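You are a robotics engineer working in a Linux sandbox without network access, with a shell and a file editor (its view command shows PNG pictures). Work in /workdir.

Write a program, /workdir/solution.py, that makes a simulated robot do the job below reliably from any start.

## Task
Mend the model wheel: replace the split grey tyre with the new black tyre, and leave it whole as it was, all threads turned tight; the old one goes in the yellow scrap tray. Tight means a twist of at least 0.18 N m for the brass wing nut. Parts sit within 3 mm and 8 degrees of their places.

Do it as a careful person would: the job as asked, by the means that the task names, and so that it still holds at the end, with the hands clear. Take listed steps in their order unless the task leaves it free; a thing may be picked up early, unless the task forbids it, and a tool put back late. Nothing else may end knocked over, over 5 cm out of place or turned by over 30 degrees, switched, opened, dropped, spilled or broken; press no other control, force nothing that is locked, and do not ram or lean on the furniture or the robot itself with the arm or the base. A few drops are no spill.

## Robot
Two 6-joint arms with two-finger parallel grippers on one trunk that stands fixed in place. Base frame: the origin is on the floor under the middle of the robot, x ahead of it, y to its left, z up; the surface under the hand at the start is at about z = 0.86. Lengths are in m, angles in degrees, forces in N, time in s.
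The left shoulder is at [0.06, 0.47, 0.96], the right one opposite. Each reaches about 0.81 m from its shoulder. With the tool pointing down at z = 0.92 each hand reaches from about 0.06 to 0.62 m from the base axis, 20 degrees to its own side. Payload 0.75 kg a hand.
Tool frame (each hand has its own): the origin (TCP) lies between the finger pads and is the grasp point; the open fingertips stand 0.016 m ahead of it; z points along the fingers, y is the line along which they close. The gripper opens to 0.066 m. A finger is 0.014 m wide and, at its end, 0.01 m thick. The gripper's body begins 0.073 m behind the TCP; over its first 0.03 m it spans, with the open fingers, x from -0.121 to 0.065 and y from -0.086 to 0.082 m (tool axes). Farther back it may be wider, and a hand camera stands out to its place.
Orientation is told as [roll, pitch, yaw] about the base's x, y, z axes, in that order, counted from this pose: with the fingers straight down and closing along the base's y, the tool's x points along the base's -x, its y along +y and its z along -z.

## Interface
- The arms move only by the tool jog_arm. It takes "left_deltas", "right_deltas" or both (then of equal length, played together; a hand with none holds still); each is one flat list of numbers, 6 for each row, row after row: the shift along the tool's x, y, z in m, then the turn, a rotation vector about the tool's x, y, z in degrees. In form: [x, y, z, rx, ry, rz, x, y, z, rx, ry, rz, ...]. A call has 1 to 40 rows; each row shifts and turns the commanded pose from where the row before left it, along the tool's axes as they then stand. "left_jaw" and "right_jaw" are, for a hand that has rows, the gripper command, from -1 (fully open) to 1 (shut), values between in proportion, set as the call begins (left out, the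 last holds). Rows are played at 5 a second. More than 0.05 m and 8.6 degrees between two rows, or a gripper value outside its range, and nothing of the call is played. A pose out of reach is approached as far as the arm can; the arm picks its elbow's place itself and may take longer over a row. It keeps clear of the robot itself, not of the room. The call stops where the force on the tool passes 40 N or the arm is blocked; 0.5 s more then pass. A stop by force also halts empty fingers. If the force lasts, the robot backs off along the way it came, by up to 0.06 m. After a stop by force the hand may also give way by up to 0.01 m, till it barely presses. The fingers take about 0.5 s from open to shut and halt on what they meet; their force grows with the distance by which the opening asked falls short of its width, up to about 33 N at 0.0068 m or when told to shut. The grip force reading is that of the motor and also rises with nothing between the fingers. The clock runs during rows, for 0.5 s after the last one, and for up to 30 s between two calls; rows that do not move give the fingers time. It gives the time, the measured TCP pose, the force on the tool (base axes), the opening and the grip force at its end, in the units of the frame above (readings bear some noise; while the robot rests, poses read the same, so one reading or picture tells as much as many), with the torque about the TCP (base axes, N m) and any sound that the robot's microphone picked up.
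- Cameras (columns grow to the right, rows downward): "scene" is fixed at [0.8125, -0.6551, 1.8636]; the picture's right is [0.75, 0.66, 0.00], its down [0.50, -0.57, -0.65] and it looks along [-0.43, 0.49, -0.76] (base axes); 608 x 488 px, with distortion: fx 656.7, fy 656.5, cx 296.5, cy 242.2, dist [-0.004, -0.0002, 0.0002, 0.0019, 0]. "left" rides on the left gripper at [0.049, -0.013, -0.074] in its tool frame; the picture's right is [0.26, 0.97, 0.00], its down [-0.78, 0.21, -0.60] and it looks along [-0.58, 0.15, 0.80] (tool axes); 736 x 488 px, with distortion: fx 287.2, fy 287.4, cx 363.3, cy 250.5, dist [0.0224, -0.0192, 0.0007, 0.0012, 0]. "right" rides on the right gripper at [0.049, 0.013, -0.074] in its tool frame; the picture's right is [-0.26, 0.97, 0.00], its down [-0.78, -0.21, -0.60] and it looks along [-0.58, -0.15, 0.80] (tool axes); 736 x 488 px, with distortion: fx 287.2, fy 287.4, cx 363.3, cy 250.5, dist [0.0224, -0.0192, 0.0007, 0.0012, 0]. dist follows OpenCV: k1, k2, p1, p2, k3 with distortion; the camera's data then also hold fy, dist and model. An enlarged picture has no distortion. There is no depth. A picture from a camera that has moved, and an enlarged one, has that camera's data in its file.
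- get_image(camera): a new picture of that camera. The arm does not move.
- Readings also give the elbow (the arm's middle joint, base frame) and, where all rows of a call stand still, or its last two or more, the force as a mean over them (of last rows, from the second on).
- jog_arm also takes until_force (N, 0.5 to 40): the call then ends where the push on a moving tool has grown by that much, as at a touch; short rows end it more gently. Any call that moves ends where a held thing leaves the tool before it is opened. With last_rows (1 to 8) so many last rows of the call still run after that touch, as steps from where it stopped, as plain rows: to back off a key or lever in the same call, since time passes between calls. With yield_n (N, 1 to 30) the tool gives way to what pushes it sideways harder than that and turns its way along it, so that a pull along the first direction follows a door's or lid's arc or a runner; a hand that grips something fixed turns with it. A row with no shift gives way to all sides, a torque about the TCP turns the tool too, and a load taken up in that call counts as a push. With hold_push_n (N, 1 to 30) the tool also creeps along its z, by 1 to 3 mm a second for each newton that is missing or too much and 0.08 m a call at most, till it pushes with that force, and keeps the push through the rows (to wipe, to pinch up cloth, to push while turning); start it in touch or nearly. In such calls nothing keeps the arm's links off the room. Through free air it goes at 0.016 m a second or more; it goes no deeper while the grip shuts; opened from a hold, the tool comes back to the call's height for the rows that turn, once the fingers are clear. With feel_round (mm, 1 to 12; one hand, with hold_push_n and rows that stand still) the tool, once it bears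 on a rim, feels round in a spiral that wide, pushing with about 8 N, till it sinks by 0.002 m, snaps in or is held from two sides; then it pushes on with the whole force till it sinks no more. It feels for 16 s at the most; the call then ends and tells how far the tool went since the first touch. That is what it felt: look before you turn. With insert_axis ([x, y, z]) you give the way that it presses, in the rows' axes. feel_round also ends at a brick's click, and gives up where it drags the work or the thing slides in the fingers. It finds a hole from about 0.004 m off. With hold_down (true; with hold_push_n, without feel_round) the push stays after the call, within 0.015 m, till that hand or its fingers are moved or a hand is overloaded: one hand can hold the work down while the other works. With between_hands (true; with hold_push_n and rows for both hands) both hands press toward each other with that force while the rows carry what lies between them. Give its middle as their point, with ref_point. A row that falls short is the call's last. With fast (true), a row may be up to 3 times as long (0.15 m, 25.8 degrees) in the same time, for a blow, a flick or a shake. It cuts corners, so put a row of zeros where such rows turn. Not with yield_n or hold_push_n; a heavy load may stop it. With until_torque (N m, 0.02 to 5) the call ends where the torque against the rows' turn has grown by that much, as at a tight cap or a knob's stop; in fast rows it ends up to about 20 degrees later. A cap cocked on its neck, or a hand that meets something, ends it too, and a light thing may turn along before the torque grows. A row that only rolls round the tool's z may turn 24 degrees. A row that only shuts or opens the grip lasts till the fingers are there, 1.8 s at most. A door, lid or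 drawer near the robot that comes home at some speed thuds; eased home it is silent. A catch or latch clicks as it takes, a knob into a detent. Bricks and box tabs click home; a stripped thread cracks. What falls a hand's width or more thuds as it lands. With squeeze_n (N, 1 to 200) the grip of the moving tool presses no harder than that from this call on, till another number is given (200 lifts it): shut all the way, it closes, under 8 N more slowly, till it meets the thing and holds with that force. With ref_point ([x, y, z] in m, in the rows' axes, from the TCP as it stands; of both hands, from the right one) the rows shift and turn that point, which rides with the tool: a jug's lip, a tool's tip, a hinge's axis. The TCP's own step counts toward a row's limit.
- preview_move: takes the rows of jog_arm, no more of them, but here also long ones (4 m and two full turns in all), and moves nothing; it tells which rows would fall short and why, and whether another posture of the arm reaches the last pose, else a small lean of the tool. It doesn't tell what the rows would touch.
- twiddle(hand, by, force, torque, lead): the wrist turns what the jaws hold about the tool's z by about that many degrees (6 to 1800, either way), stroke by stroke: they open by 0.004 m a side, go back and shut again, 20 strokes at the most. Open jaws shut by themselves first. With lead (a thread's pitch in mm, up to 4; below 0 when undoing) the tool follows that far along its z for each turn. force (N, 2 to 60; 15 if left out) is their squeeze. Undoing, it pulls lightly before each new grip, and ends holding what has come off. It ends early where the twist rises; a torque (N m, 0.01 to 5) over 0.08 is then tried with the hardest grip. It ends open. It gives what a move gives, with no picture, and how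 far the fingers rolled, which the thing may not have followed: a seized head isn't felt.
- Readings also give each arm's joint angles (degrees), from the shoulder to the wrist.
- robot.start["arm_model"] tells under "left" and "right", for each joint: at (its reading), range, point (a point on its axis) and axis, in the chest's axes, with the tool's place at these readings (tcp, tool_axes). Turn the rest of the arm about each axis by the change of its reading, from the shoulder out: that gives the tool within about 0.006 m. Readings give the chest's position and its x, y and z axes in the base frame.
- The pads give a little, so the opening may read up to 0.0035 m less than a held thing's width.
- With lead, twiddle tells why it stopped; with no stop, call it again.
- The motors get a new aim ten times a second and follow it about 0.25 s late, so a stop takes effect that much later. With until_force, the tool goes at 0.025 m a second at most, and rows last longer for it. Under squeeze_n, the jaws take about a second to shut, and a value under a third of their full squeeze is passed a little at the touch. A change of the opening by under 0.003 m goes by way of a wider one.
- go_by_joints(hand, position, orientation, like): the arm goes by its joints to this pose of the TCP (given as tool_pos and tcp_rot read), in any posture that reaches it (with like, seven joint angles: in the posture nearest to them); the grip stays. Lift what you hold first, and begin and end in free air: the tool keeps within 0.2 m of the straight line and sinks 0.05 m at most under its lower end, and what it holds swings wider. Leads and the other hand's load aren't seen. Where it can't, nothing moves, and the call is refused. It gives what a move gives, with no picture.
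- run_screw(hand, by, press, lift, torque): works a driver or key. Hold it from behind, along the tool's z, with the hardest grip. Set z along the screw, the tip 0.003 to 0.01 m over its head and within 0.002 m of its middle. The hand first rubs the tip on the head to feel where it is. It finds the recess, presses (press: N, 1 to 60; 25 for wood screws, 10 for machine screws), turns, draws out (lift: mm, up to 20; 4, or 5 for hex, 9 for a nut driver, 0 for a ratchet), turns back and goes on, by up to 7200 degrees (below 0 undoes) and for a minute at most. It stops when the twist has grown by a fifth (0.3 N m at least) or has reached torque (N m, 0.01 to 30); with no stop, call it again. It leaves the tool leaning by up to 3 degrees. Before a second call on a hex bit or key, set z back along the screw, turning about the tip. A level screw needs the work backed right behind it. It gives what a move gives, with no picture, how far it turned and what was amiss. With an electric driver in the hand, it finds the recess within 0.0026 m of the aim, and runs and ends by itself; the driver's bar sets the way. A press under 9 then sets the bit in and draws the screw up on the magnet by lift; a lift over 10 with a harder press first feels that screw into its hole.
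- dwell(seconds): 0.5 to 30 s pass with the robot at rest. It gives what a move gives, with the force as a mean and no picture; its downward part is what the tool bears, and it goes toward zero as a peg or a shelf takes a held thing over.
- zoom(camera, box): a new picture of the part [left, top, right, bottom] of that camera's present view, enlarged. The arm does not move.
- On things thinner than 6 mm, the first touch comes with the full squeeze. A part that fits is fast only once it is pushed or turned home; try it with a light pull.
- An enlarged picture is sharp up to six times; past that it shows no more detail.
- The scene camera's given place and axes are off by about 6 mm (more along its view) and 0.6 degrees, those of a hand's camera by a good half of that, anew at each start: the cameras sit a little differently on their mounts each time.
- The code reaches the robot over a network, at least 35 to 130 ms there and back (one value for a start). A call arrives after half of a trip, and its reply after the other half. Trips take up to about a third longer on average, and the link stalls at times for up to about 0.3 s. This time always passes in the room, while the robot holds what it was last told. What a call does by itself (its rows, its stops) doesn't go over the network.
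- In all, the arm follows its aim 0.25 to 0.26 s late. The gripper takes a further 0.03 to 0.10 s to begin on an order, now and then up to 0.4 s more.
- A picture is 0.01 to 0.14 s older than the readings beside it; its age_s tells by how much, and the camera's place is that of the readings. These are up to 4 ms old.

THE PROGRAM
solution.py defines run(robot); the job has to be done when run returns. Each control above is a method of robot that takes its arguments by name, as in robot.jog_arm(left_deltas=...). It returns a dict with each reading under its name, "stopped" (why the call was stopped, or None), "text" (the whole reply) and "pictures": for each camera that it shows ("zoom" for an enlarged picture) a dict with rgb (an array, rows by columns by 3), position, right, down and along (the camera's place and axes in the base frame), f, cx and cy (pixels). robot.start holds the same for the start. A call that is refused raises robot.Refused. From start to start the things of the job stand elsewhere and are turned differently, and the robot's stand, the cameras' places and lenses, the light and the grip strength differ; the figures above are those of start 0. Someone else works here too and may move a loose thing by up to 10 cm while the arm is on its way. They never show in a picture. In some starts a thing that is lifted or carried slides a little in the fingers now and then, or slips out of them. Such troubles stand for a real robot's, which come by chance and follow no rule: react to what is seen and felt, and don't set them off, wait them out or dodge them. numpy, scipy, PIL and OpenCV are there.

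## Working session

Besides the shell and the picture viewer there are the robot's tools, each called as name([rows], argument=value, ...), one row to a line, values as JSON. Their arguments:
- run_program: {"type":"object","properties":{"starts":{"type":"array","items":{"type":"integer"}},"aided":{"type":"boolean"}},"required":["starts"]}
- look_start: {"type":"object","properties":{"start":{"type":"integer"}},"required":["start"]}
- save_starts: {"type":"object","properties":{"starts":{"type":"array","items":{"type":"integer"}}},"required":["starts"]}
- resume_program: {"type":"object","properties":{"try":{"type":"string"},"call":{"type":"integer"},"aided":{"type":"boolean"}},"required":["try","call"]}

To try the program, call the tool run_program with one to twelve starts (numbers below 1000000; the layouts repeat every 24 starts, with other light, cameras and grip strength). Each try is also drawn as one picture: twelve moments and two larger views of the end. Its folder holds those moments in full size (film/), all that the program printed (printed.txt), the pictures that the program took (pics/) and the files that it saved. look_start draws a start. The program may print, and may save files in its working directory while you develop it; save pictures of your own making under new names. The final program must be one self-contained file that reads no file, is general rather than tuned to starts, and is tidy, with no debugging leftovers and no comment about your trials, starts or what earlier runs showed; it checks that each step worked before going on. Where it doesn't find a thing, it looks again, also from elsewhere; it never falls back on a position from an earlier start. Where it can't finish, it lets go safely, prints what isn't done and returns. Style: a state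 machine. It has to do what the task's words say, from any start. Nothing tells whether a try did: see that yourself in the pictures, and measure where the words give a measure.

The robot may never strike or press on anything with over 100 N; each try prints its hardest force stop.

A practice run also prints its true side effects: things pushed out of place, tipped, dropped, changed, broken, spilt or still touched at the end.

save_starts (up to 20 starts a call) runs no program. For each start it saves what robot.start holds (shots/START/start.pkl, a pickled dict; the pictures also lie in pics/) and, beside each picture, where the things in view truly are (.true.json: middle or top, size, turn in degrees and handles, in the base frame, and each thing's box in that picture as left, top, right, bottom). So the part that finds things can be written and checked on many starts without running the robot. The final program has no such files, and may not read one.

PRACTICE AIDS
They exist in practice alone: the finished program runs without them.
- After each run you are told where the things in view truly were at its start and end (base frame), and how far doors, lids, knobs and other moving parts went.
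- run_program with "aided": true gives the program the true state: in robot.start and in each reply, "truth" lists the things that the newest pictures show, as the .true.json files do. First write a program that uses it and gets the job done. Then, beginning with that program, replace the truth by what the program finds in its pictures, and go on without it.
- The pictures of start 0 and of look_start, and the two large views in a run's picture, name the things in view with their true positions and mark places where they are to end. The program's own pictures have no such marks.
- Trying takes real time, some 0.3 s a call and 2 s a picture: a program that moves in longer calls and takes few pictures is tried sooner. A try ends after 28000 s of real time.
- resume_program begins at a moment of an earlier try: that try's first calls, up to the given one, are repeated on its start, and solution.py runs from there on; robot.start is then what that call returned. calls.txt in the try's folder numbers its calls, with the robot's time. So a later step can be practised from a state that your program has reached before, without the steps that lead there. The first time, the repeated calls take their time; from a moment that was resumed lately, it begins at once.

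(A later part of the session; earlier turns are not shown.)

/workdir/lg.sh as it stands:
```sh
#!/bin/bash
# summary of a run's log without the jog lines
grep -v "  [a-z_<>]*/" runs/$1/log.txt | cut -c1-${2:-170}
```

View /workdir/tmp/s.png

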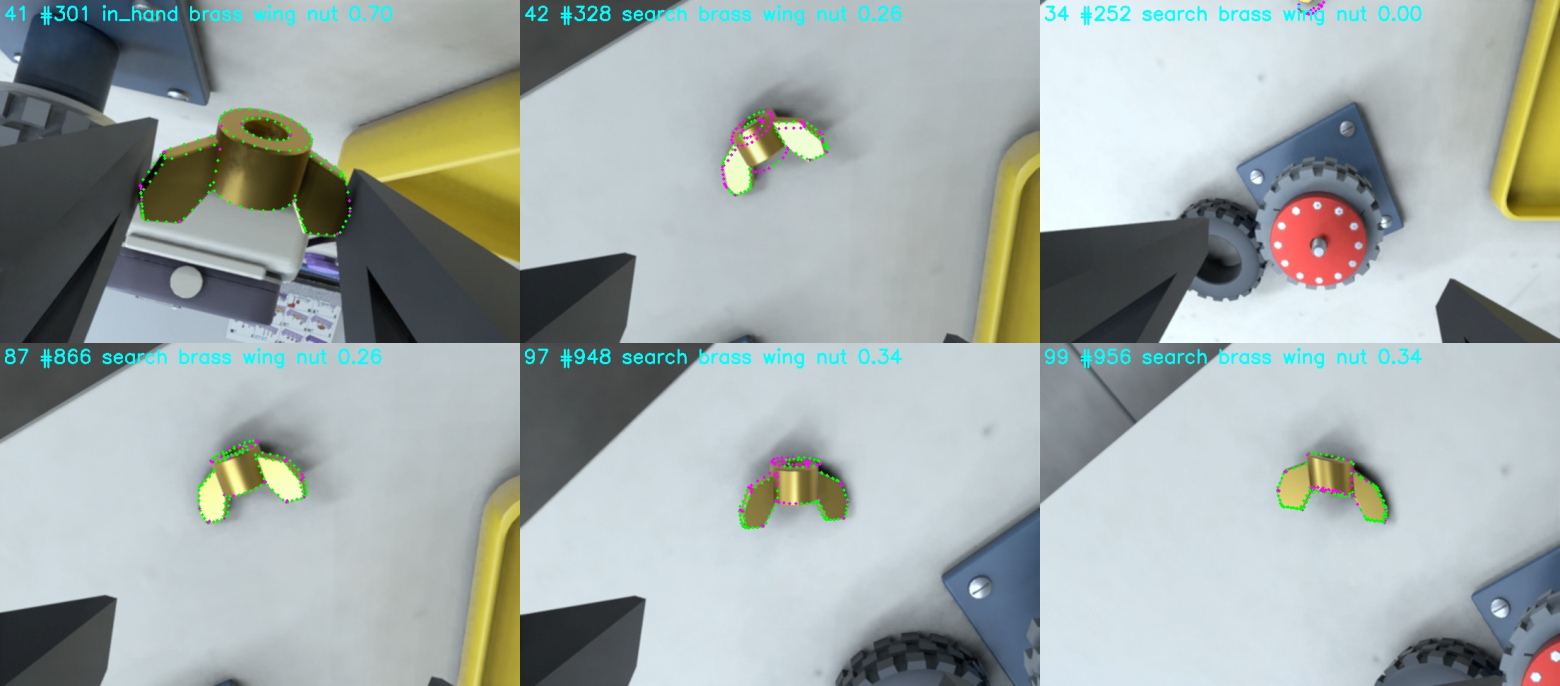

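```bash
cd /workdir && awk -F'[# ]' '($2>=1553 && $2<=1572)||($2>=1750 && $2<=1757)||($2>=1999 && $2<=2003)' runs/036_start7/log.txt | cut -c1-170;  ./lg.sh 036_start7 150 | awk -F'[# ]' '($2>=1500)' | grep "let go\|grasp\|MISHAP\|spot red" | cut -c1-150 | head -50
```

```text
#1553   put_down/approach/move l foot=[ 94.5 122.9 899.6] lean=[ -0.2 -54.2] roll=90 aim=[  0.5  30.4 -22.4] gap=39.5 F=[-13.1  -9.9   8.5] Tz=1.55  
#1554   put_down/approach/move l foot=[ 95.  123.  898.6] lean=[ -0.1 -54.1] roll=90 aim=[  0.6  37.2 -20.6] gap=39.5 F=[ -8.8 -10.    9.5] Tz=2.06  
#1555   put_down/approach/move l foot=[ 94.5 123.2 897.4] lean=[ -0.2 -54.2] roll=89 aim=[  1.1  43.9 -17.6] gap=39.5 F=[ -6.8 -10.1  11.9] Tz=2.23  
#1556   roll_upright/creep/nudge l foot=[ 94.5 123.4 897.2] lean=[ -0.2 -54.1] roll=89 aim=[  1.5  48.5 -17.2] gap=39.5 F=[-11.7 -13.8   8.1] Tz=2.23  
#1557   roll_upright/creep/nudge l foot=[ 94.1 123.6 897.6] lean=[ -0.4 -54.2] roll=89 aim=[  2.1  53.2 -17.4] gap=39.5 F=[-18.1 -14.8   7.3] Tz=2.18  
#1558   roll_upright/creep/nudge l foot=[ 93.3 124.2 898.5] lean=[ -0.8 -54.2] roll=89 aim=[  3.1  57.7 -18.2] gap=39.5 F=[-25.7 -18.    6.7] Tz=2.54  
#1559   roll_upright/creep/nudge l foot=[ 93.5 124.1 898.9] lean=[ -0.7 -54.3] roll=89 aim=[  4.3  62.2 -20.2] gap=39.5 F=[-26.5 -18.5   8. ] Tz=2.63  
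#1560   set_aside/put_down/roll_upright l foot=[ 94.  123.8 899.1] lean=[ -0.5 -54.3] roll=89 aim=[  3.7  62.3 -20.4] gap=39.9 F=[-26.3 -18.9   8.8] Tz=2.68  
#1561   put_down/roll_upright/move l foot=[ 95.  122.1 898.5] lean=[ -0.  -54.5] roll=90 aim=[0. 0. 0.] gap=39.9 F=[7.4 1.  0.3] Tz=-0.07 stopped in row 4 (left hand): th
#1561 MISHAP stopped in row 4 (left hand): the force on the tool passed its limit at 40 N (the readings are from after the stop); the commanded pose is now the measured o
#1562   set_aside/rise/move l foot=[ 93.4 123.3 973.2] lean=[ -0.7 -54.5] roll=90 aim=[ 0.1 -0.   5.1] gap=39.9 F=[-7.5 -2.5 -4.5] Tz=0.41  
#1564   set_aside/ground/look l foot=[ 93.3 123.3 974.1] lean=[ -0.8 -54.5] roll=89 aim=[ 0.1 -0.   4.2] gap=39.9 F=[-7.3 -2.5 -3.9] Tz=0.42  
#1565 spot [0.104 0.202 0.05 ] 0.0559 0.0483
#1566   put_down/travel/move l foot=[ 80.7 151.9 978.8] lean=[-10.3 -53.4] roll=79 aim=[ 0.7 58.9  3.4] gap=39.9 F=[-1.8 -5.7 -2.2] Tz=0.24  
#1567   put_down/travel/move l foot=[124.  227.2 961.1] lean=[-20.1 -49.4] roll=62 aim=[0. 0. 0.] gap=39.9 F=[-4.5  1.2  4.7] Tz=0.29 stopped in row 5 (left hand): the fo
#1568   attempt/recover/open_to l p=[125.2 237.6 970.8] lean=[ 6.6 35.4] roll=63 aim=[ 3.7 -1.1  1.2] gap=48.1 F=[-1.9  2.   3.8] Tz=0.31  
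#1569   recover/rise/move l p=[125.4 235.8 976.1] lean=[ 6.  35.3] roll=64 aim=[ 2.9  0.6 14.1] gap=50.3 F=[ 3.2  1.9 -2.2] Tz=-0.11  
#1570   recover/rise/move l p=[126.  235.2 995. ] lean=[ 3.5 35. ] roll=63 aim=[1.3 0.9 8. ] gap=50.3 F=[12.7  3.   2.2] Tz=-0.09  
#1571   attempt/recover/open_to l p=[126.1 234.9 993.9] lean=[ 3.5 35.1] roll=63 aim=[1.1 1.2 9.1] gap=66.0 F=[13.4  2.6  1.7] Tz=-0.08  
#1571 MISHAP stopped in row 5 (left hand): the force on the tool passed its limit at 47 N (the readings are from after the stop); the commanded pose is now the measured o
#1572   attempt/recover/open_to l p=[126.1 234.9 994.1] lean=[ 3.5 35.1] roll=63 aim=[1.1 1.2 8.9] gap=66.0 F=[12.7  2.9  1.2] Tz=-0.03  
#1751   set_aside/ground/look l foot=[ 80.9 107.5 980.3] lean=[-2.3 -0.6] roll=-1 aim=[-1.2  0.9 13.5] gap=39.6 F=[ 0.7 -0.3 -4.5] Tz=0.01  
#1752 spot [0.108 0.164 0.05 ] 0.056 0.0302
#1753   put_down/travel/move l foot=[ 113.5  163.4 1004.7] lean=[ -9.9 -54.1] roll=74 aim=[ 0.7  0.7 -1.7] gap=39.6 F=[-10.4  -2.8  -2. ] Tz=0.13  
#1754   put_down/travel/move l foot=[115.3 169.4 947.9] lean=[-11.2 -54. ] roll=77 aim=[ -2.2  -4.8 -32.6] gap=39.6 F=[-31.8  -4.1  19.9] Tz=2.57  
#1755   in_hand/close_up/look l foot=[115.  169.6 948.1] lean=[-11.2 -54. ] roll=77 aim=[ -1.9  -4.9 -32.8] gap=39.6 F=[-31.1  -4.5  20.4] Tz=2.65  
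#1756 SEE157 in_hand red bead ring [112.5 166.3 941.7] tilt 107.1 yaw 114 m=0.80 | true [110.  169.  944.1] tilt 106 yaw -40.0
#1756 held bead ring [ 0.9  0.2 12.2] [31.2 -0.3] 145.2
#1757   put_down/approach/move l foot=[115.6 168.7 945.9] lean=[-10.  -53.6] roll=78 aim=[0. 0. 0.] gap=39.6 F=[-7.5 -1.7  2.8] Tz=0.68 stopped in row 3 (left hand): the 
#1757 MISHAP stopped in row 3 (left hand): the force on the tool passed its limit at 55 N (the readings are from after the stop); the commanded pose is now the measured o
#1999   roll_upright/creep/nudge l foot=[100.3 132.7 880.6] lean=[  0.3 -54.3] roll=90 aim=[-0.9  2.2 -8.4] gap=39.9 F=[-1.6 -0.6  5.7] Tz=0.44  
#2000   roll_upright/creep/nudge l foot=[100.5 132.7 880.6] lean=[  0.4 -54.3] roll=90 aim=[ -1.1   2.1 -10.4] gap=39.9 F=[-3.8 -0.9  8.1] Tz=0.49  
#2001   set_aside/put_down/roll_upright l foot=[100.8 132.4 880.5] lean=[  0.6 -54.3] roll=90 aim=[ -1.5   2.2 -10.3] gap=40.7 F=[-5.1 -1.   7.3] Tz=0.6  
#2002   put_down/roll_upright/move l foot=[100.2 133.6 880.4] lean=[ -0.2 -54.4] roll=90 aim=[ -0.5  12.9 -10.1] gap=40.8 F=[-14.9  -6.1   1.7] Tz=0.62  
#2003   put_down/roll_upright/move l foot=[ 96.1 135.7 881.7] lean=[ -1.7 -54.5] roll=88 aim=[0. 0. 0.] gap=40.8 F=[4.1 1.7 1.1] Tz=-0.26 stopped in row 4 (left hand): th
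#2003 MISHAP stopped in row 4 (left hand): the arm was blocked (hand on something outside); the commanded pose is now the measured one
#1500 let go bead ring tilt 0.7578
#1502 SEE135 spot red bead ring [ 73.6  81.4 860. ] tilt 0.6 yaw 12 m=0.84 | true [ 73.   82.  860.1] tilt 0 yaw -45.0
#1510 grasp bead ring left square_grasps roll 3.1 lean [4.  0.2] cost 2.7
#1515 SEE137 spot red bead ring [ 73.7  81.2 860. ] tilt 0.8 yaw -0 m=0.82 | true [ 73.   82.  860.1] tilt 0 yaw -45.0
#1515 grasp bead ring left square_grasps roll 3.2 lean [-30.3  -1.7] cost 166.4
#1518 SEE138 spot red bead ring [ 73.5  81.1 860.1] tilt 179.3 yaw -1 m=0.76 | true [ 73.   82.  860.1] tilt 0 yaw -46.0
#1518 grasp bead ring left square_grasps roll 3.2 lean [-30.3  -1.7] cost 153.9
#1561 MISHAP stopped in row 4 (left hand): the force on the tool passed its limit at 40 N (the readings are from after the stop); the commanded pose i
#1571 MISHAP stopped in row 5 (left hand): the force on the tool passed its limit at 47 N (the readings are from after the stop); the commanded pose i
#1588 grasp bead ring left square_grasps roll 5.4 lean [-0. -0.] cost 1.0873
#1593 SEE144 spot red bead ring [100.2 199.2 859.6] tilt 0.6 yaw -0 m=0.79 | true [ 99.  200.  860.1] tilt 0 yaw 22.0
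#1593 grasp bead ring left square_grasps roll 20.6 lean [-28.4 -10.8] cost 167.1
#1599 SEE145 spot red bead ring [100.5 198.7 859.2] tilt 179.8 yaw 0 m=0.75 | true [ 99.  200.  860.1] tilt 0 yaw 22.0
#1599 grasp bead ring left square_grasps roll 20.6 lean [-28.4 -10.8] cost 155.6
#1655 let go bead ring tilt 106.0
#1671 grasp bead ring left square_grasps roll 0.1074 lean [-0. -0.] cost 0.0395
#1676 SEE151 spot red bead ring [ 85.7 106.7 859.9] tilt 0.7 yaw 0 m=0.84 | true [ 85.  108.  860.1] tilt 180 yaw -137.0
#1676 grasp bead ring left square_grasps roll 0.2235 lean [-0. -0.] cost 0.6853
#1710 let go bead ring tilt 0.5557
#1716 grasp bead ring left square_grasps roll -0.0373 lean [-0. -0.] cost 0.623
#1720 SEE154 spot red bead ring [ 85.5 108.5 860. ] tilt 0.7 yaw 0 m=0.82 | true [ 85.  110.  860.1] tilt 180 yaw -137.0
#1720 grasp bead ring left square_grasps roll 0.0686 lean [-30.4  -0. ] cost 164.9
#1723 SEE155 spot red bead ring [ 85.  108.2 860.1] tilt 179.1 yaw -0 m=0.81 | true [ 85.  110.  860.1] tilt 180 yaw -137.0
#1723 grasp bead ring left square_grasps roll 0.121 lean [-30.4  -0.1] cost 153.6
#1757 MISHAP stopped in row 3 (left hand): the force on the tool passed its limit at 55 N (the readings are from after the stop); the commanded pose i
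#1777 let go bead ring tilt 107.4
#1787 grasp bead ring left square_grasps roll 50.1 lean [-0. -0.] cost 12.5
#1792 SEE159 spot red bead ring [ 54.2  70.9 859.5] tilt 0.5 yaw 0 m=0.77 | true [ 54.   71.  860.1] tilt 180 yaw -58.0
#1792 grasp bead ring left square_grasps roll 50.2 lean [10.2 12.1] cost 175.7
#1795 SEE160 spot red bead ring [ 54.3  70.4 860.1] tilt 178.5 yaw 1 m=0.82 | true [ 54.   71.  860.1] tilt 180 yaw -58.0
#1795 grasp bead ring left square_grasps roll 50.2 lean [10.1 12.1] cost 171.0
#1860 let go bead ring tilt 118.9
#1868 grasp bead ring left square_grasps roll -5.5 lean [-4.   0.4] cost 5.3
#1872 SEE164 spot red bead ring [-50.  -90.4 860.6] tilt 0.4 yaw -106 m=0.82 | true [-49.  -90.  860.1] tilt 180 yaw -100.0
#1872 grasp bead ring left square_grasps roll 9.6 lean [-33.2  -5.7] cost 163.6
#1875 SEE165 spot red bead ring [-49.8 -90.7 860.7] tilt 179.4 yaw -104 m=0.61 | true [-49.  -90.  860.1] tilt 180 yaw -100.0
#1875 grasp bead ring left square_grasps roll 9.6 lean [-33.2  -5.6] cost 151.1
#1933 let go bead ring tilt 108.6
#1941 grasp bead ring left square_grasps roll 2.6 lean [-0. -0.] cost 0.7626
#1946 SEE169 spot red bead ring [ 71.2  88.9 859.9] tilt 0.6 yaw 0 m=0.82 
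#1946 grasp bead ring left square_grasps roll 2.6 lean [-30.3  -1.4] cost 165.1
#1949 SEE170 spot red bead ring [ 70.9  88.7 860. ] tilt 179.2 yaw 0 m=0.76 
#1949 grasp bead ring left square_grasps roll 2.7 lean [-30.3  -1.4] cost 153.8
#2003 MISHAP stopped in row 4 (left hand): the arm was blocked (hand on something outside); the commanded pose is now the measured one
#2014 grasp bead ring left square_grasps roll -0.8155 lean [-0. -0.] cost 0.6978
#2019 SEE174 spot red bead ring [ 84.   99.2 856.3] tilt 2.5 yaw -44 m=0.01 | true [ 93.  214.  860.1] tilt 180 yaw 61.0
#2019 MISHAP the bead ring is not as it should be
#2036 grasp bead ring left square_grasps roll 64.3 lean [-0. -0.] cost 4.0
#2041 SEE179 spot red bead ring [ 94.6 212.6 859.1] tilt 0.2 yaw 0 m=0.78 | true [ 93.  214.  860.1] tilt 180 yaw 61.0
#2041 grasp bead ring left square_grasps roll 64.4 lean [-12.9 -27.5] cost 168.7
```

```bash
cd /workdir && ./lg.sh 036_start12 150 | awk -F'[# ]' '($2>=1590 && $2<=1700)' | cut -c1-150; ./lg.sh 036_start7 150 | awk -F'[# ]' '($2>=668 && $2<=700)||($2>=2235)' | cut -c1-150 | head -24
```

```text
#1592 SEE162 spot red bead ring [-88.6 -87.8 860.5] tilt 2.2 yaw 0 m=0.80 | true [-89.  -87.  860.1] tilt 0 yaw -175.0
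#1592 grasp bead ring left square_grasps roll 54.5 lean [-17.4 -24.9] cost 170.2
#1598 SEE163 spot red bead ring [-88.1 -88.4 861.3] tilt 178.9 yaw 0 m=0.74 | true [-89.  -87.  860.1] tilt 0 yaw -175.0
#1598 grasp bead ring left square_grasps roll 54.5 lean [-19.3 -27.6] cost 154.3
#1614 SEE164 in_hand red bead ring [-88.8 -86.4 886. ] tilt 178.7 yaw -1 m=0.81 | true [-90.  -85.  885.1] tilt 1 yaw -175.0
#1614 held bead ring [ 1.1 -0.  11.2] [33.9  0.9] -179.5
#1618 spot [-0.084 -0.064  0.05 ] 0.054 0.0679
#1622 SEE165 in_hand red bead ring [-82.2 -64.4 911.9] tilt 102.9 yaw -141 m=0.79 | true [-83.  -63.  912.1] tilt 77 yaw 61.0
#1622 held bead ring [ 0.8  0.1 12.2] [33.4  0.9] -179.4
#1644 let go bead ring tilt 103.4
#1649 SEE166 search red bead ring [-92.9 -66.3 874.8] tilt 72.8 yaw 118 m=0.22 | true [-93.  -64.  877.1] tilt 90 yaw 112.0
#1653 SEE167 search red bead ring [-10.9   8.6 925.3] tilt 38.2 yaw 148 m=0.06 | true [-93.  -64.  877.1] tilt 90 yaw 112.0
#1657 SEE168 search red bead ring [-93.6 -65.2 875.2] tilt 89.7 yaw 112 m=0.74 | true [-93.  -64.  877.1] tilt 90 yaw 112.0
#1660 grasp bead ring left square_grasps roll 76.1 lean [ 7.1 26. ] cost 71.0
#1665 SEE169 spot red bead ring [-93.5 -65.  878.4] tilt 90.6 yaw 112 m=0.02 | true [-93.  -64.  877.1] tilt 90 yaw 112.0
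#1665 SEE170 search red bead ring [-91.  -64.9 876.8] tilt 72.8 yaw -73 m=0.21 | true [-93.  -64.  877.1] tilt 90 yaw 112.0
#1665 MISHAP the bead ring is not as it should be
#1673 SEE171 search red bead ring [-92.7 -65.  877.9] tilt 69.9 yaw 119 m=0.23 | true [-93.  -64.  877.1] tilt 90 yaw 112.0
#1677 SEE172 search red bead ring [-12.2   5.2 923.7] tilt 36.4 yaw -32 m=0.06 | true [-93.  -64.  877.1] tilt 90 yaw 112.0
#1681 SEE173 search red bead ring [-93.1 -65.2 875.4] tilt 90.3 yaw -68 m=0.75 | true [-93.  -64.  877.1] tilt 90 yaw 112.0
#1684 grasp bead ring left square_grasps roll 75.2 lean [ -8.9 -35.7] cost 62.1
#1689 SEE174 spot red bead ring [-91.6 -65.5 877.6] tilt 89.9 yaw -67 m=0.73 | true [-93.  -64.  877.1] tilt 90 yaw 112.0
#1689 grasp bead ring left square_grasps roll 76.4 lean [ 6.6 26.1] cost 95.2
#1695 SEE175 spot red bead ring [-92.5 -66.6 880.6] tilt 89.6 yaw -67 m=0.01 | true [-93.  -64.  877.1] tilt 90 yaw 112.0
#1695 SEE176 search red bead ring [-89.5 -64.3 876.9] tilt 72.3 yaw -74 m=0.16 | true [-93.  -64.  877.1] tilt 90 yaw 112.0
#1695 MISHAP the bead ring is not as it should be
#669 grasp wing nut left square_grasps roll -27.6 lean [-0. -0.] cost 26.6
#674 SEE72 spot brass wing nut [-93.4  71.4 855.7] tilt 3.1 yaw 106 m=0.18 | true [-94.   69.  859.6] tilt 0 yaw 105.0
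#674 SEE73 search brass wing nut [-97.3  73.4 860.1] tilt 22.1 yaw 118 m=0.27 | true [-94.   69.  859.6] tilt 0 yaw 105.0
#674 MISHAP the wing nut is not as it should be
#682 SEE74 search brass wing nut [-92.8  70.1 854.9] tilt 2.5 yaw 105 m=0.58 | true [-94.   69.  859.6] tilt 0 yaw 105.0
#685 grasp wing nut left square_grasps roll -28.1 lean [-0. -0.] cost 27.9
#690 SEE75 spot brass wing nut [-92.7  68.8 850.7] tilt 1.8 yaw 103 m=0.24 | true [-94.   69.  859.6] tilt 0 yaw 105.0
#690 SEE76 search brass wing nut [-92.6  67.6 856.5] tilt 24.4 yaw -79 m=0.29 | true [-94.   69.  859.6] tilt 0 yaw 105.0
#690 MISHAP the wing nut is not as it should be
#698 SEE77 search brass wing nut [-92.7  69.9 854.3] tilt 2.5 yaw 105 m=0.57 | true [-94.   69.  859.6] tilt 0 yaw 105.0
#2235 SEE195 search red bead ring [ 71.5  94.4 875.8] tilt 90.5 yaw 160 m=0.74 | true [ 70.   94.  877.1] tilt 90 yaw -20.0
#2238 grasp bead ring left square_grasps roll -77.7 lean [-4.8 22.8] cost 79.2
#2243 SEE196 spot red bead ring [ 69.7  92.7 876. ] tilt 89.4 yaw 160 m=0.80 | true [ 70.   94.  877.1] tilt 90 yaw -20.0
#2243 grasp bead ring left square_grasps roll -78.3 lean [  5.7 -26.3] cost 94.3
#2249 SEE197 spot red bead ring [ 70.3  93.2 879.6] tilt 90.0 yaw 160 m=0.06 | true [ 70.   94.  877.1] tilt 90 yaw -20.0
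#2249 SEE198 search red bead ring [ 70.4  90.4 876.5] tilt 75.1 yaw 164 m=0.20 | true [ 70.   94.  877.1] tilt 90 yaw -20.0
#2249 MISHAP the bead ring is not as it should be
#2256 SEE199 search red bead ring [ 73.1  97.7 874.6] tilt 72.8 yaw -29 m=0.17 | true [ 70.   94.  877.1] tilt 90 yaw -20.0
#2260 SEE200 search red bead ring [ -9.4   9.6 924.2] tilt 38.9 yaw 137 m=0.06 | true [ 70.   94.  877.1] tilt 90 yaw -20.0
#2264 SEE201 search red bead ring [ 71.7  94.3 875.8] tilt 89.5 yaw -20 m=0.75 | true [ 70.   94.  877.1] tilt 90 yaw -20.0
#2267 grasp bead ring left square_grasps roll -78.6 lean [  5.9 -26.2] cost 71.0
#2272 SEE202 spot red bead ring [ 73.7 100.4 874.8] tilt 89.7 yaw -20 m=0.23 | true [ 70.   94.  877.1] tilt 90 yaw -20.0
#2272 SEE203 search red bead ring [ 70.6  91.9 876. ] tilt 71.0 yaw 150 m=0.19 | true [ 70.   94.  877.1] tilt 90 yaw -20.0
#2272 MISHAP the bead ring is not as it should be
```

```bash
cd /workdir && ls && wc -l src/*.py && cat build.py && cat src/a_core.py
```

```text
__pycache__
base.py
body.py
build.py
dev.py
ds.py
e1.py
ed.py
lg.sh
lib.py
log.txt
pics
runs
sh.py
shots
show.py
solution.py
src
start0
t1.py
t10.py
t11.py
t12.py
t13.py
t14.py
t15.py
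t16.py
t17.py
t18.py
t19.py
t2.py
t20.py
t21.py
t22.py
t23.py
t24.py
t25.py
t26.py
t27.py
t28.py
t3.py
t4.py
t5.py
t6.py
t7.py
t8.py
t9.py
tmp
vis.py
  305 src/a_core.py
  376 src/b_vision.py
  811 src/c_job.py
   22 src/x_drop.py
   75 src/x_explore.py
   14 src/x_hand.py
   57 src/x_juggle.py
   80 src/x_right.py
   70 src/z_debug.py
 1810 total
import sys
parts=[open(f'src/{n}.py').read() for n in ('a_core','b_vision','c_job')]
text=''.join(parts)
if len(sys.argv)>1 and sys.argv[1]=='final':
    text=''.join(l for l in text.splitlines(True) if not l.rstrip().endswith('#D'))
else:
    text+=open('src/z_debug.py').read()+''.join(open(f).read() for f in sys.argv[1:])
compile(text,'solution.py','exec'); open('solution.py','w').write(text)
from collections import namedtuple
from functools import cached_property
from itertools import product

import cv2
import numpy as np
from scipy.spatial import ConvexHull
from scipy.spatial.transform import Rotation

TABLE = 0.86
PLATE = 0.868
UP = np.array([0.0, 0.0, 1.0])
FINGERS_DOWN = np.diag([-1.0, 1.0, -1.0])
STILL = [0.0] * 6


class Failed(Exception):
    """A step that cannot be finished."""


class Mishap(Failed):
    """A step that went amiss and can be tried again after a new look."""


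def turn(rotvec):
    return Rotation.from_rotvec(rotvec).as_matrix()


def rotvec_of(matrix):
    return Rotation.from_matrix(matrix).as_rotvec()


def angle_between(a, b):
    return np.degrees(np.arccos(np.clip(np.dot(a, b), -1, 1)))


def spin(degrees):
    return turn(UP * np.radians(degrees))


def wrap(degrees, period=360.0):
    return (degrees + period / 2) % period - period / 2


def bearing(vector):
    return np.degrees(np.arctan2(vector[1], vector[0]))


def along(degrees):
    return np.array([np.cos(np.radians(degrees)), np.sin(np.radians(degrees)), 0.0])


def at(place, z):
    return np.array([place[0], place[1], z])


def apart(a, b):
    return float(np.hypot(a[0] - b[0], a[1] - b[1]))


def yaw_of(axes):
    return bearing(spin(-90) @ axes[:, 1])


def pointing_down(yaw, lean=0.0):
    """Tool axes with the fingers down, or leaning out by some degrees toward the yaw."""
    return spin(yaw) @ turn([0.0, -np.radians(lean), 0.0]) @ FINGERS_DOWN


def righting(axis):
    """The least turn that stands this axis upright."""
    return Rotation.align_vectors([UP], [axis])[0].as_matrix()


def ball(centre, radius):
    ways = np.array([way for way in np.ndindex(3, 3, 3) if way != (1, 1, 1)]) - 1
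    return centre + radius * ways / np.linalg.norm(ways, axis=1)[:, None]


def white_of(rgb):
    """The colour of the palest part of a picture, which is the table's; the cast is taken from where it isn't burnt out."""
    pale = rgb.min(axis=2)
    level, cast = (np.median(rgb[p >= np.percentile(p, share)], axis=0) + 2.0
                   for p, share in ((pale, 85), (pale * (rgb.max(axis=2) < 250), 92)))
    return cast * level[1] / cast[1]


class Reading:
    """What the motors tell of one arm at one moment."""

    def __init__(self, reply, side):
        self.place = np.array(reply[side + '_tool_pos'])
        self.axes = Rotation.from_euler('xyz', reply[side + '_tcp_rot'], degrees=True).as_matrix() @ FINGERS_DOWN
        self.joints = np.radians(reply[side + '_joint angles'])[Arm.JOINTS]
        self.gap = reply[side + '_finger_gap']
        self.force = np.array(reply[side + '_ft_force'])
        self.torque = np.array(reply[side + '_torque'])


class Link:
    """The line to the robot; it keeps the newest readings."""

    def __init__(self, robot):
        self.robot = robot
        self.reply = robot.start

    def call(self, control, **arguments):
        reply = getattr(self.robot, control)(**arguments)
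        if 'left_tool_pos' in reply:
            self.reply = reply
        return reply


class Arm:
    JOINTS = [0, 1, 3, 4, 5, 6]
    HAND_LENGTH = 0.2
    STRETCH = 0.594
    TOUCH = 6.5

    def __init__(self, link, side, start):
        self.link, self.side = link, side
        self.outward = 1.0 if side == 'left' else -1.0
        model = start['arm_model'][side]
        chest, chest_axes = np.array(start['chest position']), np.array(start['chest axes']).T
        self.rest = np.radians(model['at'])[self.JOINTS]
        self.pivots = np.array(model['point'])[self.JOINTS] @ chest_axes.T + chest
        self.hinges = np.array(model['axis'])[self.JOINTS] @ chest_axes.T
        self.hinges /= np.linalg.norm(self.hinges, axis=1)[:, None]
        self.rest_place = chest_axes @ model['tcp'] + chest
        self.shoulder = self.pivots[1]
        self.error = np.zeros(15)
        now, picture = Reading(start, side), start['pictures'][side]
        self.lens_place = now.axes.T @ (picture['position'] - now.place)
        self.lens_axes = now.axes.T @ np.c_[picture['right'], picture['down'], picture['along']]
        self.white = white_of(picture['rgb'])
        self.lens = picture['f'], picture['cx'], picture['cy'], picture['rgb'].shape[1], picture['rgb'].shape[0]

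    def now(self):
        return Reading(self.link.reply, self.side)

    def chain(self, joints):
        """Tool place, tool turn since the start, and Jacobian of the place."""
        axes, shift, hinges, pivots = np.eye(3), np.zeros(3), [], []
        for hinge, pivot, angle in zip(self.hinges, self.pivots, joints - self.rest):
            hinges.append(axes @ hinge)
            pivots.append(axes @ pivot + shift)
            step = turn(hinge * angle)
            shift = shift + axes @ (pivot - step @ pivot)
            axes = axes @ step
        place = axes @ self.rest_place + shift
        return place, axes, np.cross(hinges, place - np.array(pivots)).T

    def pose(self, reading=None, error=None):
        """The tool's true pose: the reading with the joint offsets and the base shift put right."""
        reading = reading or self.now()
        error = self.error if error is None else error
        read_place, read_axes, _ = self.chain(reading.joints)
        true_place, true_axes, _ = self.chain(reading.joints + error[:6])
        return reading.place + true_place - read_place + error[6:9], true_axes @ read_axes.T @ reading.axes

    def azimuth(self, place):
        return bearing(place - self.shoulder)

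    def slack(self, place, axes):
        """How much of the arm's stretch is left over at this pose."""
        return self.STRETCH - np.linalg.norm(place - self.error[6:9] - self.HAND_LENGTH * axes[:, 2] - self.shoulder, axis=-1)

    def bend(self, place, axes):
        """The angle between forearm and hand at this pose."""
        wrist = place - self.HAND_LENGTH * axes[:, 2] - self.shoulder
        length = np.linalg.norm(wrist)
        forearm = turn(along(bearing(wrist) + 90) * np.arccos(min(1.0, length / 0.606))) @ wrist / length
        return angle_between(forearm, axes[:, 2])

    def swung(self, place, axes, degrees):
        """These axes with the fingers swung away from the shoulder."""
        return turn(-along(self.azimuth(place) + 90) * np.radians(degrees)) @ axes

    def swing_for(self, place, axes):
        """The least outward swing of the fingers with which the arm reaches this place."""
        return next((swing for swing in range(0, 60, 2) if self.slack(place, self.swung(place, axes, swing)) > 0), 60)

    def reachable(self, place, axes):
        return place, self.swung(place, axes, self.swing_for(place, axes))

    def above(self, place, axes, height):
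        """The pose from which the shoulder alone lets the tool down into this one."""
        return place + height * UP, self.swung(place, axes, np.degrees(height / apart(place, self.shoulder)))

    def rows_to(self, place, axes, step=0.03):
        start, start_axes = self.pose()
        skew = self.now().axes @ start_axes.T
        yaws = [self.azimuth(p) + wrap(yaw_of(a) - self.azimuth(p)) for p, a in ((start, start_axes), (place, axes))]
        if abs(wrap(yaws[1] - yaws[0])) < 10:
            yaws[1] = yaws[0] + wrap(yaws[1] - yaws[0])
        leans = [rotvec_of(a @ pointing_down(y).T) for a, y in zip((start_axes, axes), yaws)]
        swing = abs(yaws[1] - yaws[0]) + np.degrees(np.linalg.norm(leans[1] - leans[0]))
        count = max(1, int(np.ceil(np.linalg.norm(place - start) / step)), int(np.ceil(swing / 8.2)))
        rows, before = [], start_axes
        for share in np.arange(1, count + 1) / count:
            after = turn(leans[0] + share * (leans[1] - leans[0])) @ pointing_down(yaws[0] + share * (yaws[1] - yaws[0]))
            rows += [*(skew @ before).T @ (place - start) / count, *np.degrees(rotvec_of(before.T @ after))]
            before = after
        return rows

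    def jog(self, rows, jaw=None, **options):
        if jaw is not None:
            options[self.side + '_jaw'] = float(jaw)
        for first in range(0, len(rows), 240):
            reply = self.link.call('jog_arm', **{self.side + '_deltas': [float(v) for v in rows[first:first + 240]]}, **options)
            trace(self, rows[first:first + 240], reply)  #D
            if reply['stopped'] and 'until_torque' not in options:
                raise Mishap(reply['stopped'])
        return reply

    def move(self, place, axes, step=0.03, **options):
        return self.jog(self.rows_to(place, axes, step), **options)

    def roll_angle(self):
        place, axes = self.pose()
        return wrap(yaw_of(axes) - self.azimuth(place))

    def roll_to(self, angle, step=20.0, **options):
        """Roll the hand alone; the angle is its yaw as seen from the shoulder."""
        degrees = self.roll_angle() - angle
        count = int(abs(degrees) / step) + 1
        return self.jog([0, 0, 0, 0, 0, degrees / count] * count, **options)

    def open_to(self, gap, wait=3):
        return self.jog(STILL * wait, jaw=np.clip(1 - gap / 0.033, -1, 1), squeeze_n=200)

    def nudge(self, shift):
        """A small shift by waist, shoulder and wrist pitch alone, so that the others stay put; by the elbow if the wrist cannot."""
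        now = self.now()
        before, before_axes, jacobian = self.chain(now.joints)
        by_wrist, by_elbow = (abs(np.linalg.det(jacobian[:, [0, 1, third]])) for third in (4, 2))
        joints, change = [0, 1, 4 if by_wrist > 0.4 * by_elbow else 2], np.zeros(6)
        change[joints] = np.linalg.solve(jacobian[:, joints], shift)
        after, after_axes, _ = self.chain(now.joints + change)
        return self.jog([*now.axes.T @ (after - before), *np.degrees(now.axes.T @ rotvec_of(after_axes @ before_axes.T))])

    def miss(self, goal, point=np.zeros(3)):
        """The way from a point of the tool to the goal."""
        place, axes = self.pose()
        return goal - place - axes @ point

    def sideways(self, miss, slack=0.0003):
        """The share of a level miss that is worth putting right now."""
        azimuth = self.azimuth(self.pose()[0])
        ways = np.array([along(azimuth), along(azimuth + 90)])
        return np.clip(0.7 * (ways @ miss) * (np.abs(ways @ miss) > slack), -0.005, 0.005) @ ways

    def centre(self, goal, slack, point=np.zeros(3)):
        """Bring a point of the tool over the goal."""
        for _ in range(8):
            miss = self.miss(goal, point)
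            if np.hypot(*miss[:2]) < slack:
                break
            self.nudge(self.sideways(miss, slack / 2))

    def approach(self, place, axes, height):
        """Come to rest about this far over a pose, ready to creep down into it."""
        for _ in range(5):
            here, here_axes = self.pose()
            wanted = self.reachable(*self.above(place, axes, here[2] - place[2]))[1]
            twist = np.degrees(np.linalg.norm(rotvec_of(wanted @ here_axes.T)))
            if apart(here, place) < 0.003 and abs(here[2] - place[2] - height) < 0.008 and twist < 1.3:
                break
            self.move(*self.reachable(*self.above(place, axes, height)), step=0.015)

    def creep(self, goal, point=np.zeros(3), slack=0.0012, step=0.0025, ease=0.004):
        """Take a point of the tool straight up or down to the goal, against the joints' friction, or till it meets something.

        The last nudge takes the push out of the shoulder again, and by ease more, so that the hand stays put.
        """
        miss = self.miss(goal, point)
        sense, pushed, pending, waits = np.sign(miss[2]), 0.0, 0.0, 0
        while miss[2] * sense > 0.0007 and pending < 0.04:
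            waits = waits + 1 if np.hypot(*miss[:2]) > slack and waits < 3 else 0
            stride = 0.0 if waits else step
            self.nudge(self.sideways(miss, slack / 4) + UP * sense * stride)
            before, miss = miss, self.miss(goal, point)
            pushed, pending = pushed + stride, 0.0 if (before[2] - miss[2]) * sense > 0.0007 else pending + stride
            if sense < 0 and pending and self.now().force[2] > self.TOUCH:
                break
        if ease and pushed:
            self.nudge(-UP * sense * min(pushed, min(pending, 0.008) + ease))
        return abs(miss[2]) if miss[2] * sense > 0 else 0.0

    def box_round(self, points):
        """The part of the hand camera's view that holds these points."""
        f, cx, cy, width, height = self.lens
        place, axes = self.pose()
        seen = ((points - place) @ axes - self.lens_place - self.error[9:12]) @ self.lens_axes
        pixels = [cx, cy] + f * seen[:, :2] / np.maximum(seen[:, 2:], 0.02)
        size = np.array([width, height])
        half = size / 2 * np.clip((np.ptp(pixels, axis=0) / size).max(), 1 / 6, 1)
        middle = np.clip((pixels.min(axis=0) + pixels.max(axis=0)) / 2, half, size - half)
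        return np.r_[middle - half, middle + half]

    def look(self, box=None):
        """A picture from the hand at rest: of a box, or of the whole view."""
        self.jog(STILL * 2)
        box = [0, 0, *self.lens[3:]] if box is None else box
        return View(self.link.call('zoom', camera=self.side, box=[int(round(v)) for v in box])['pictures']['zoom'], self.white, self)
```

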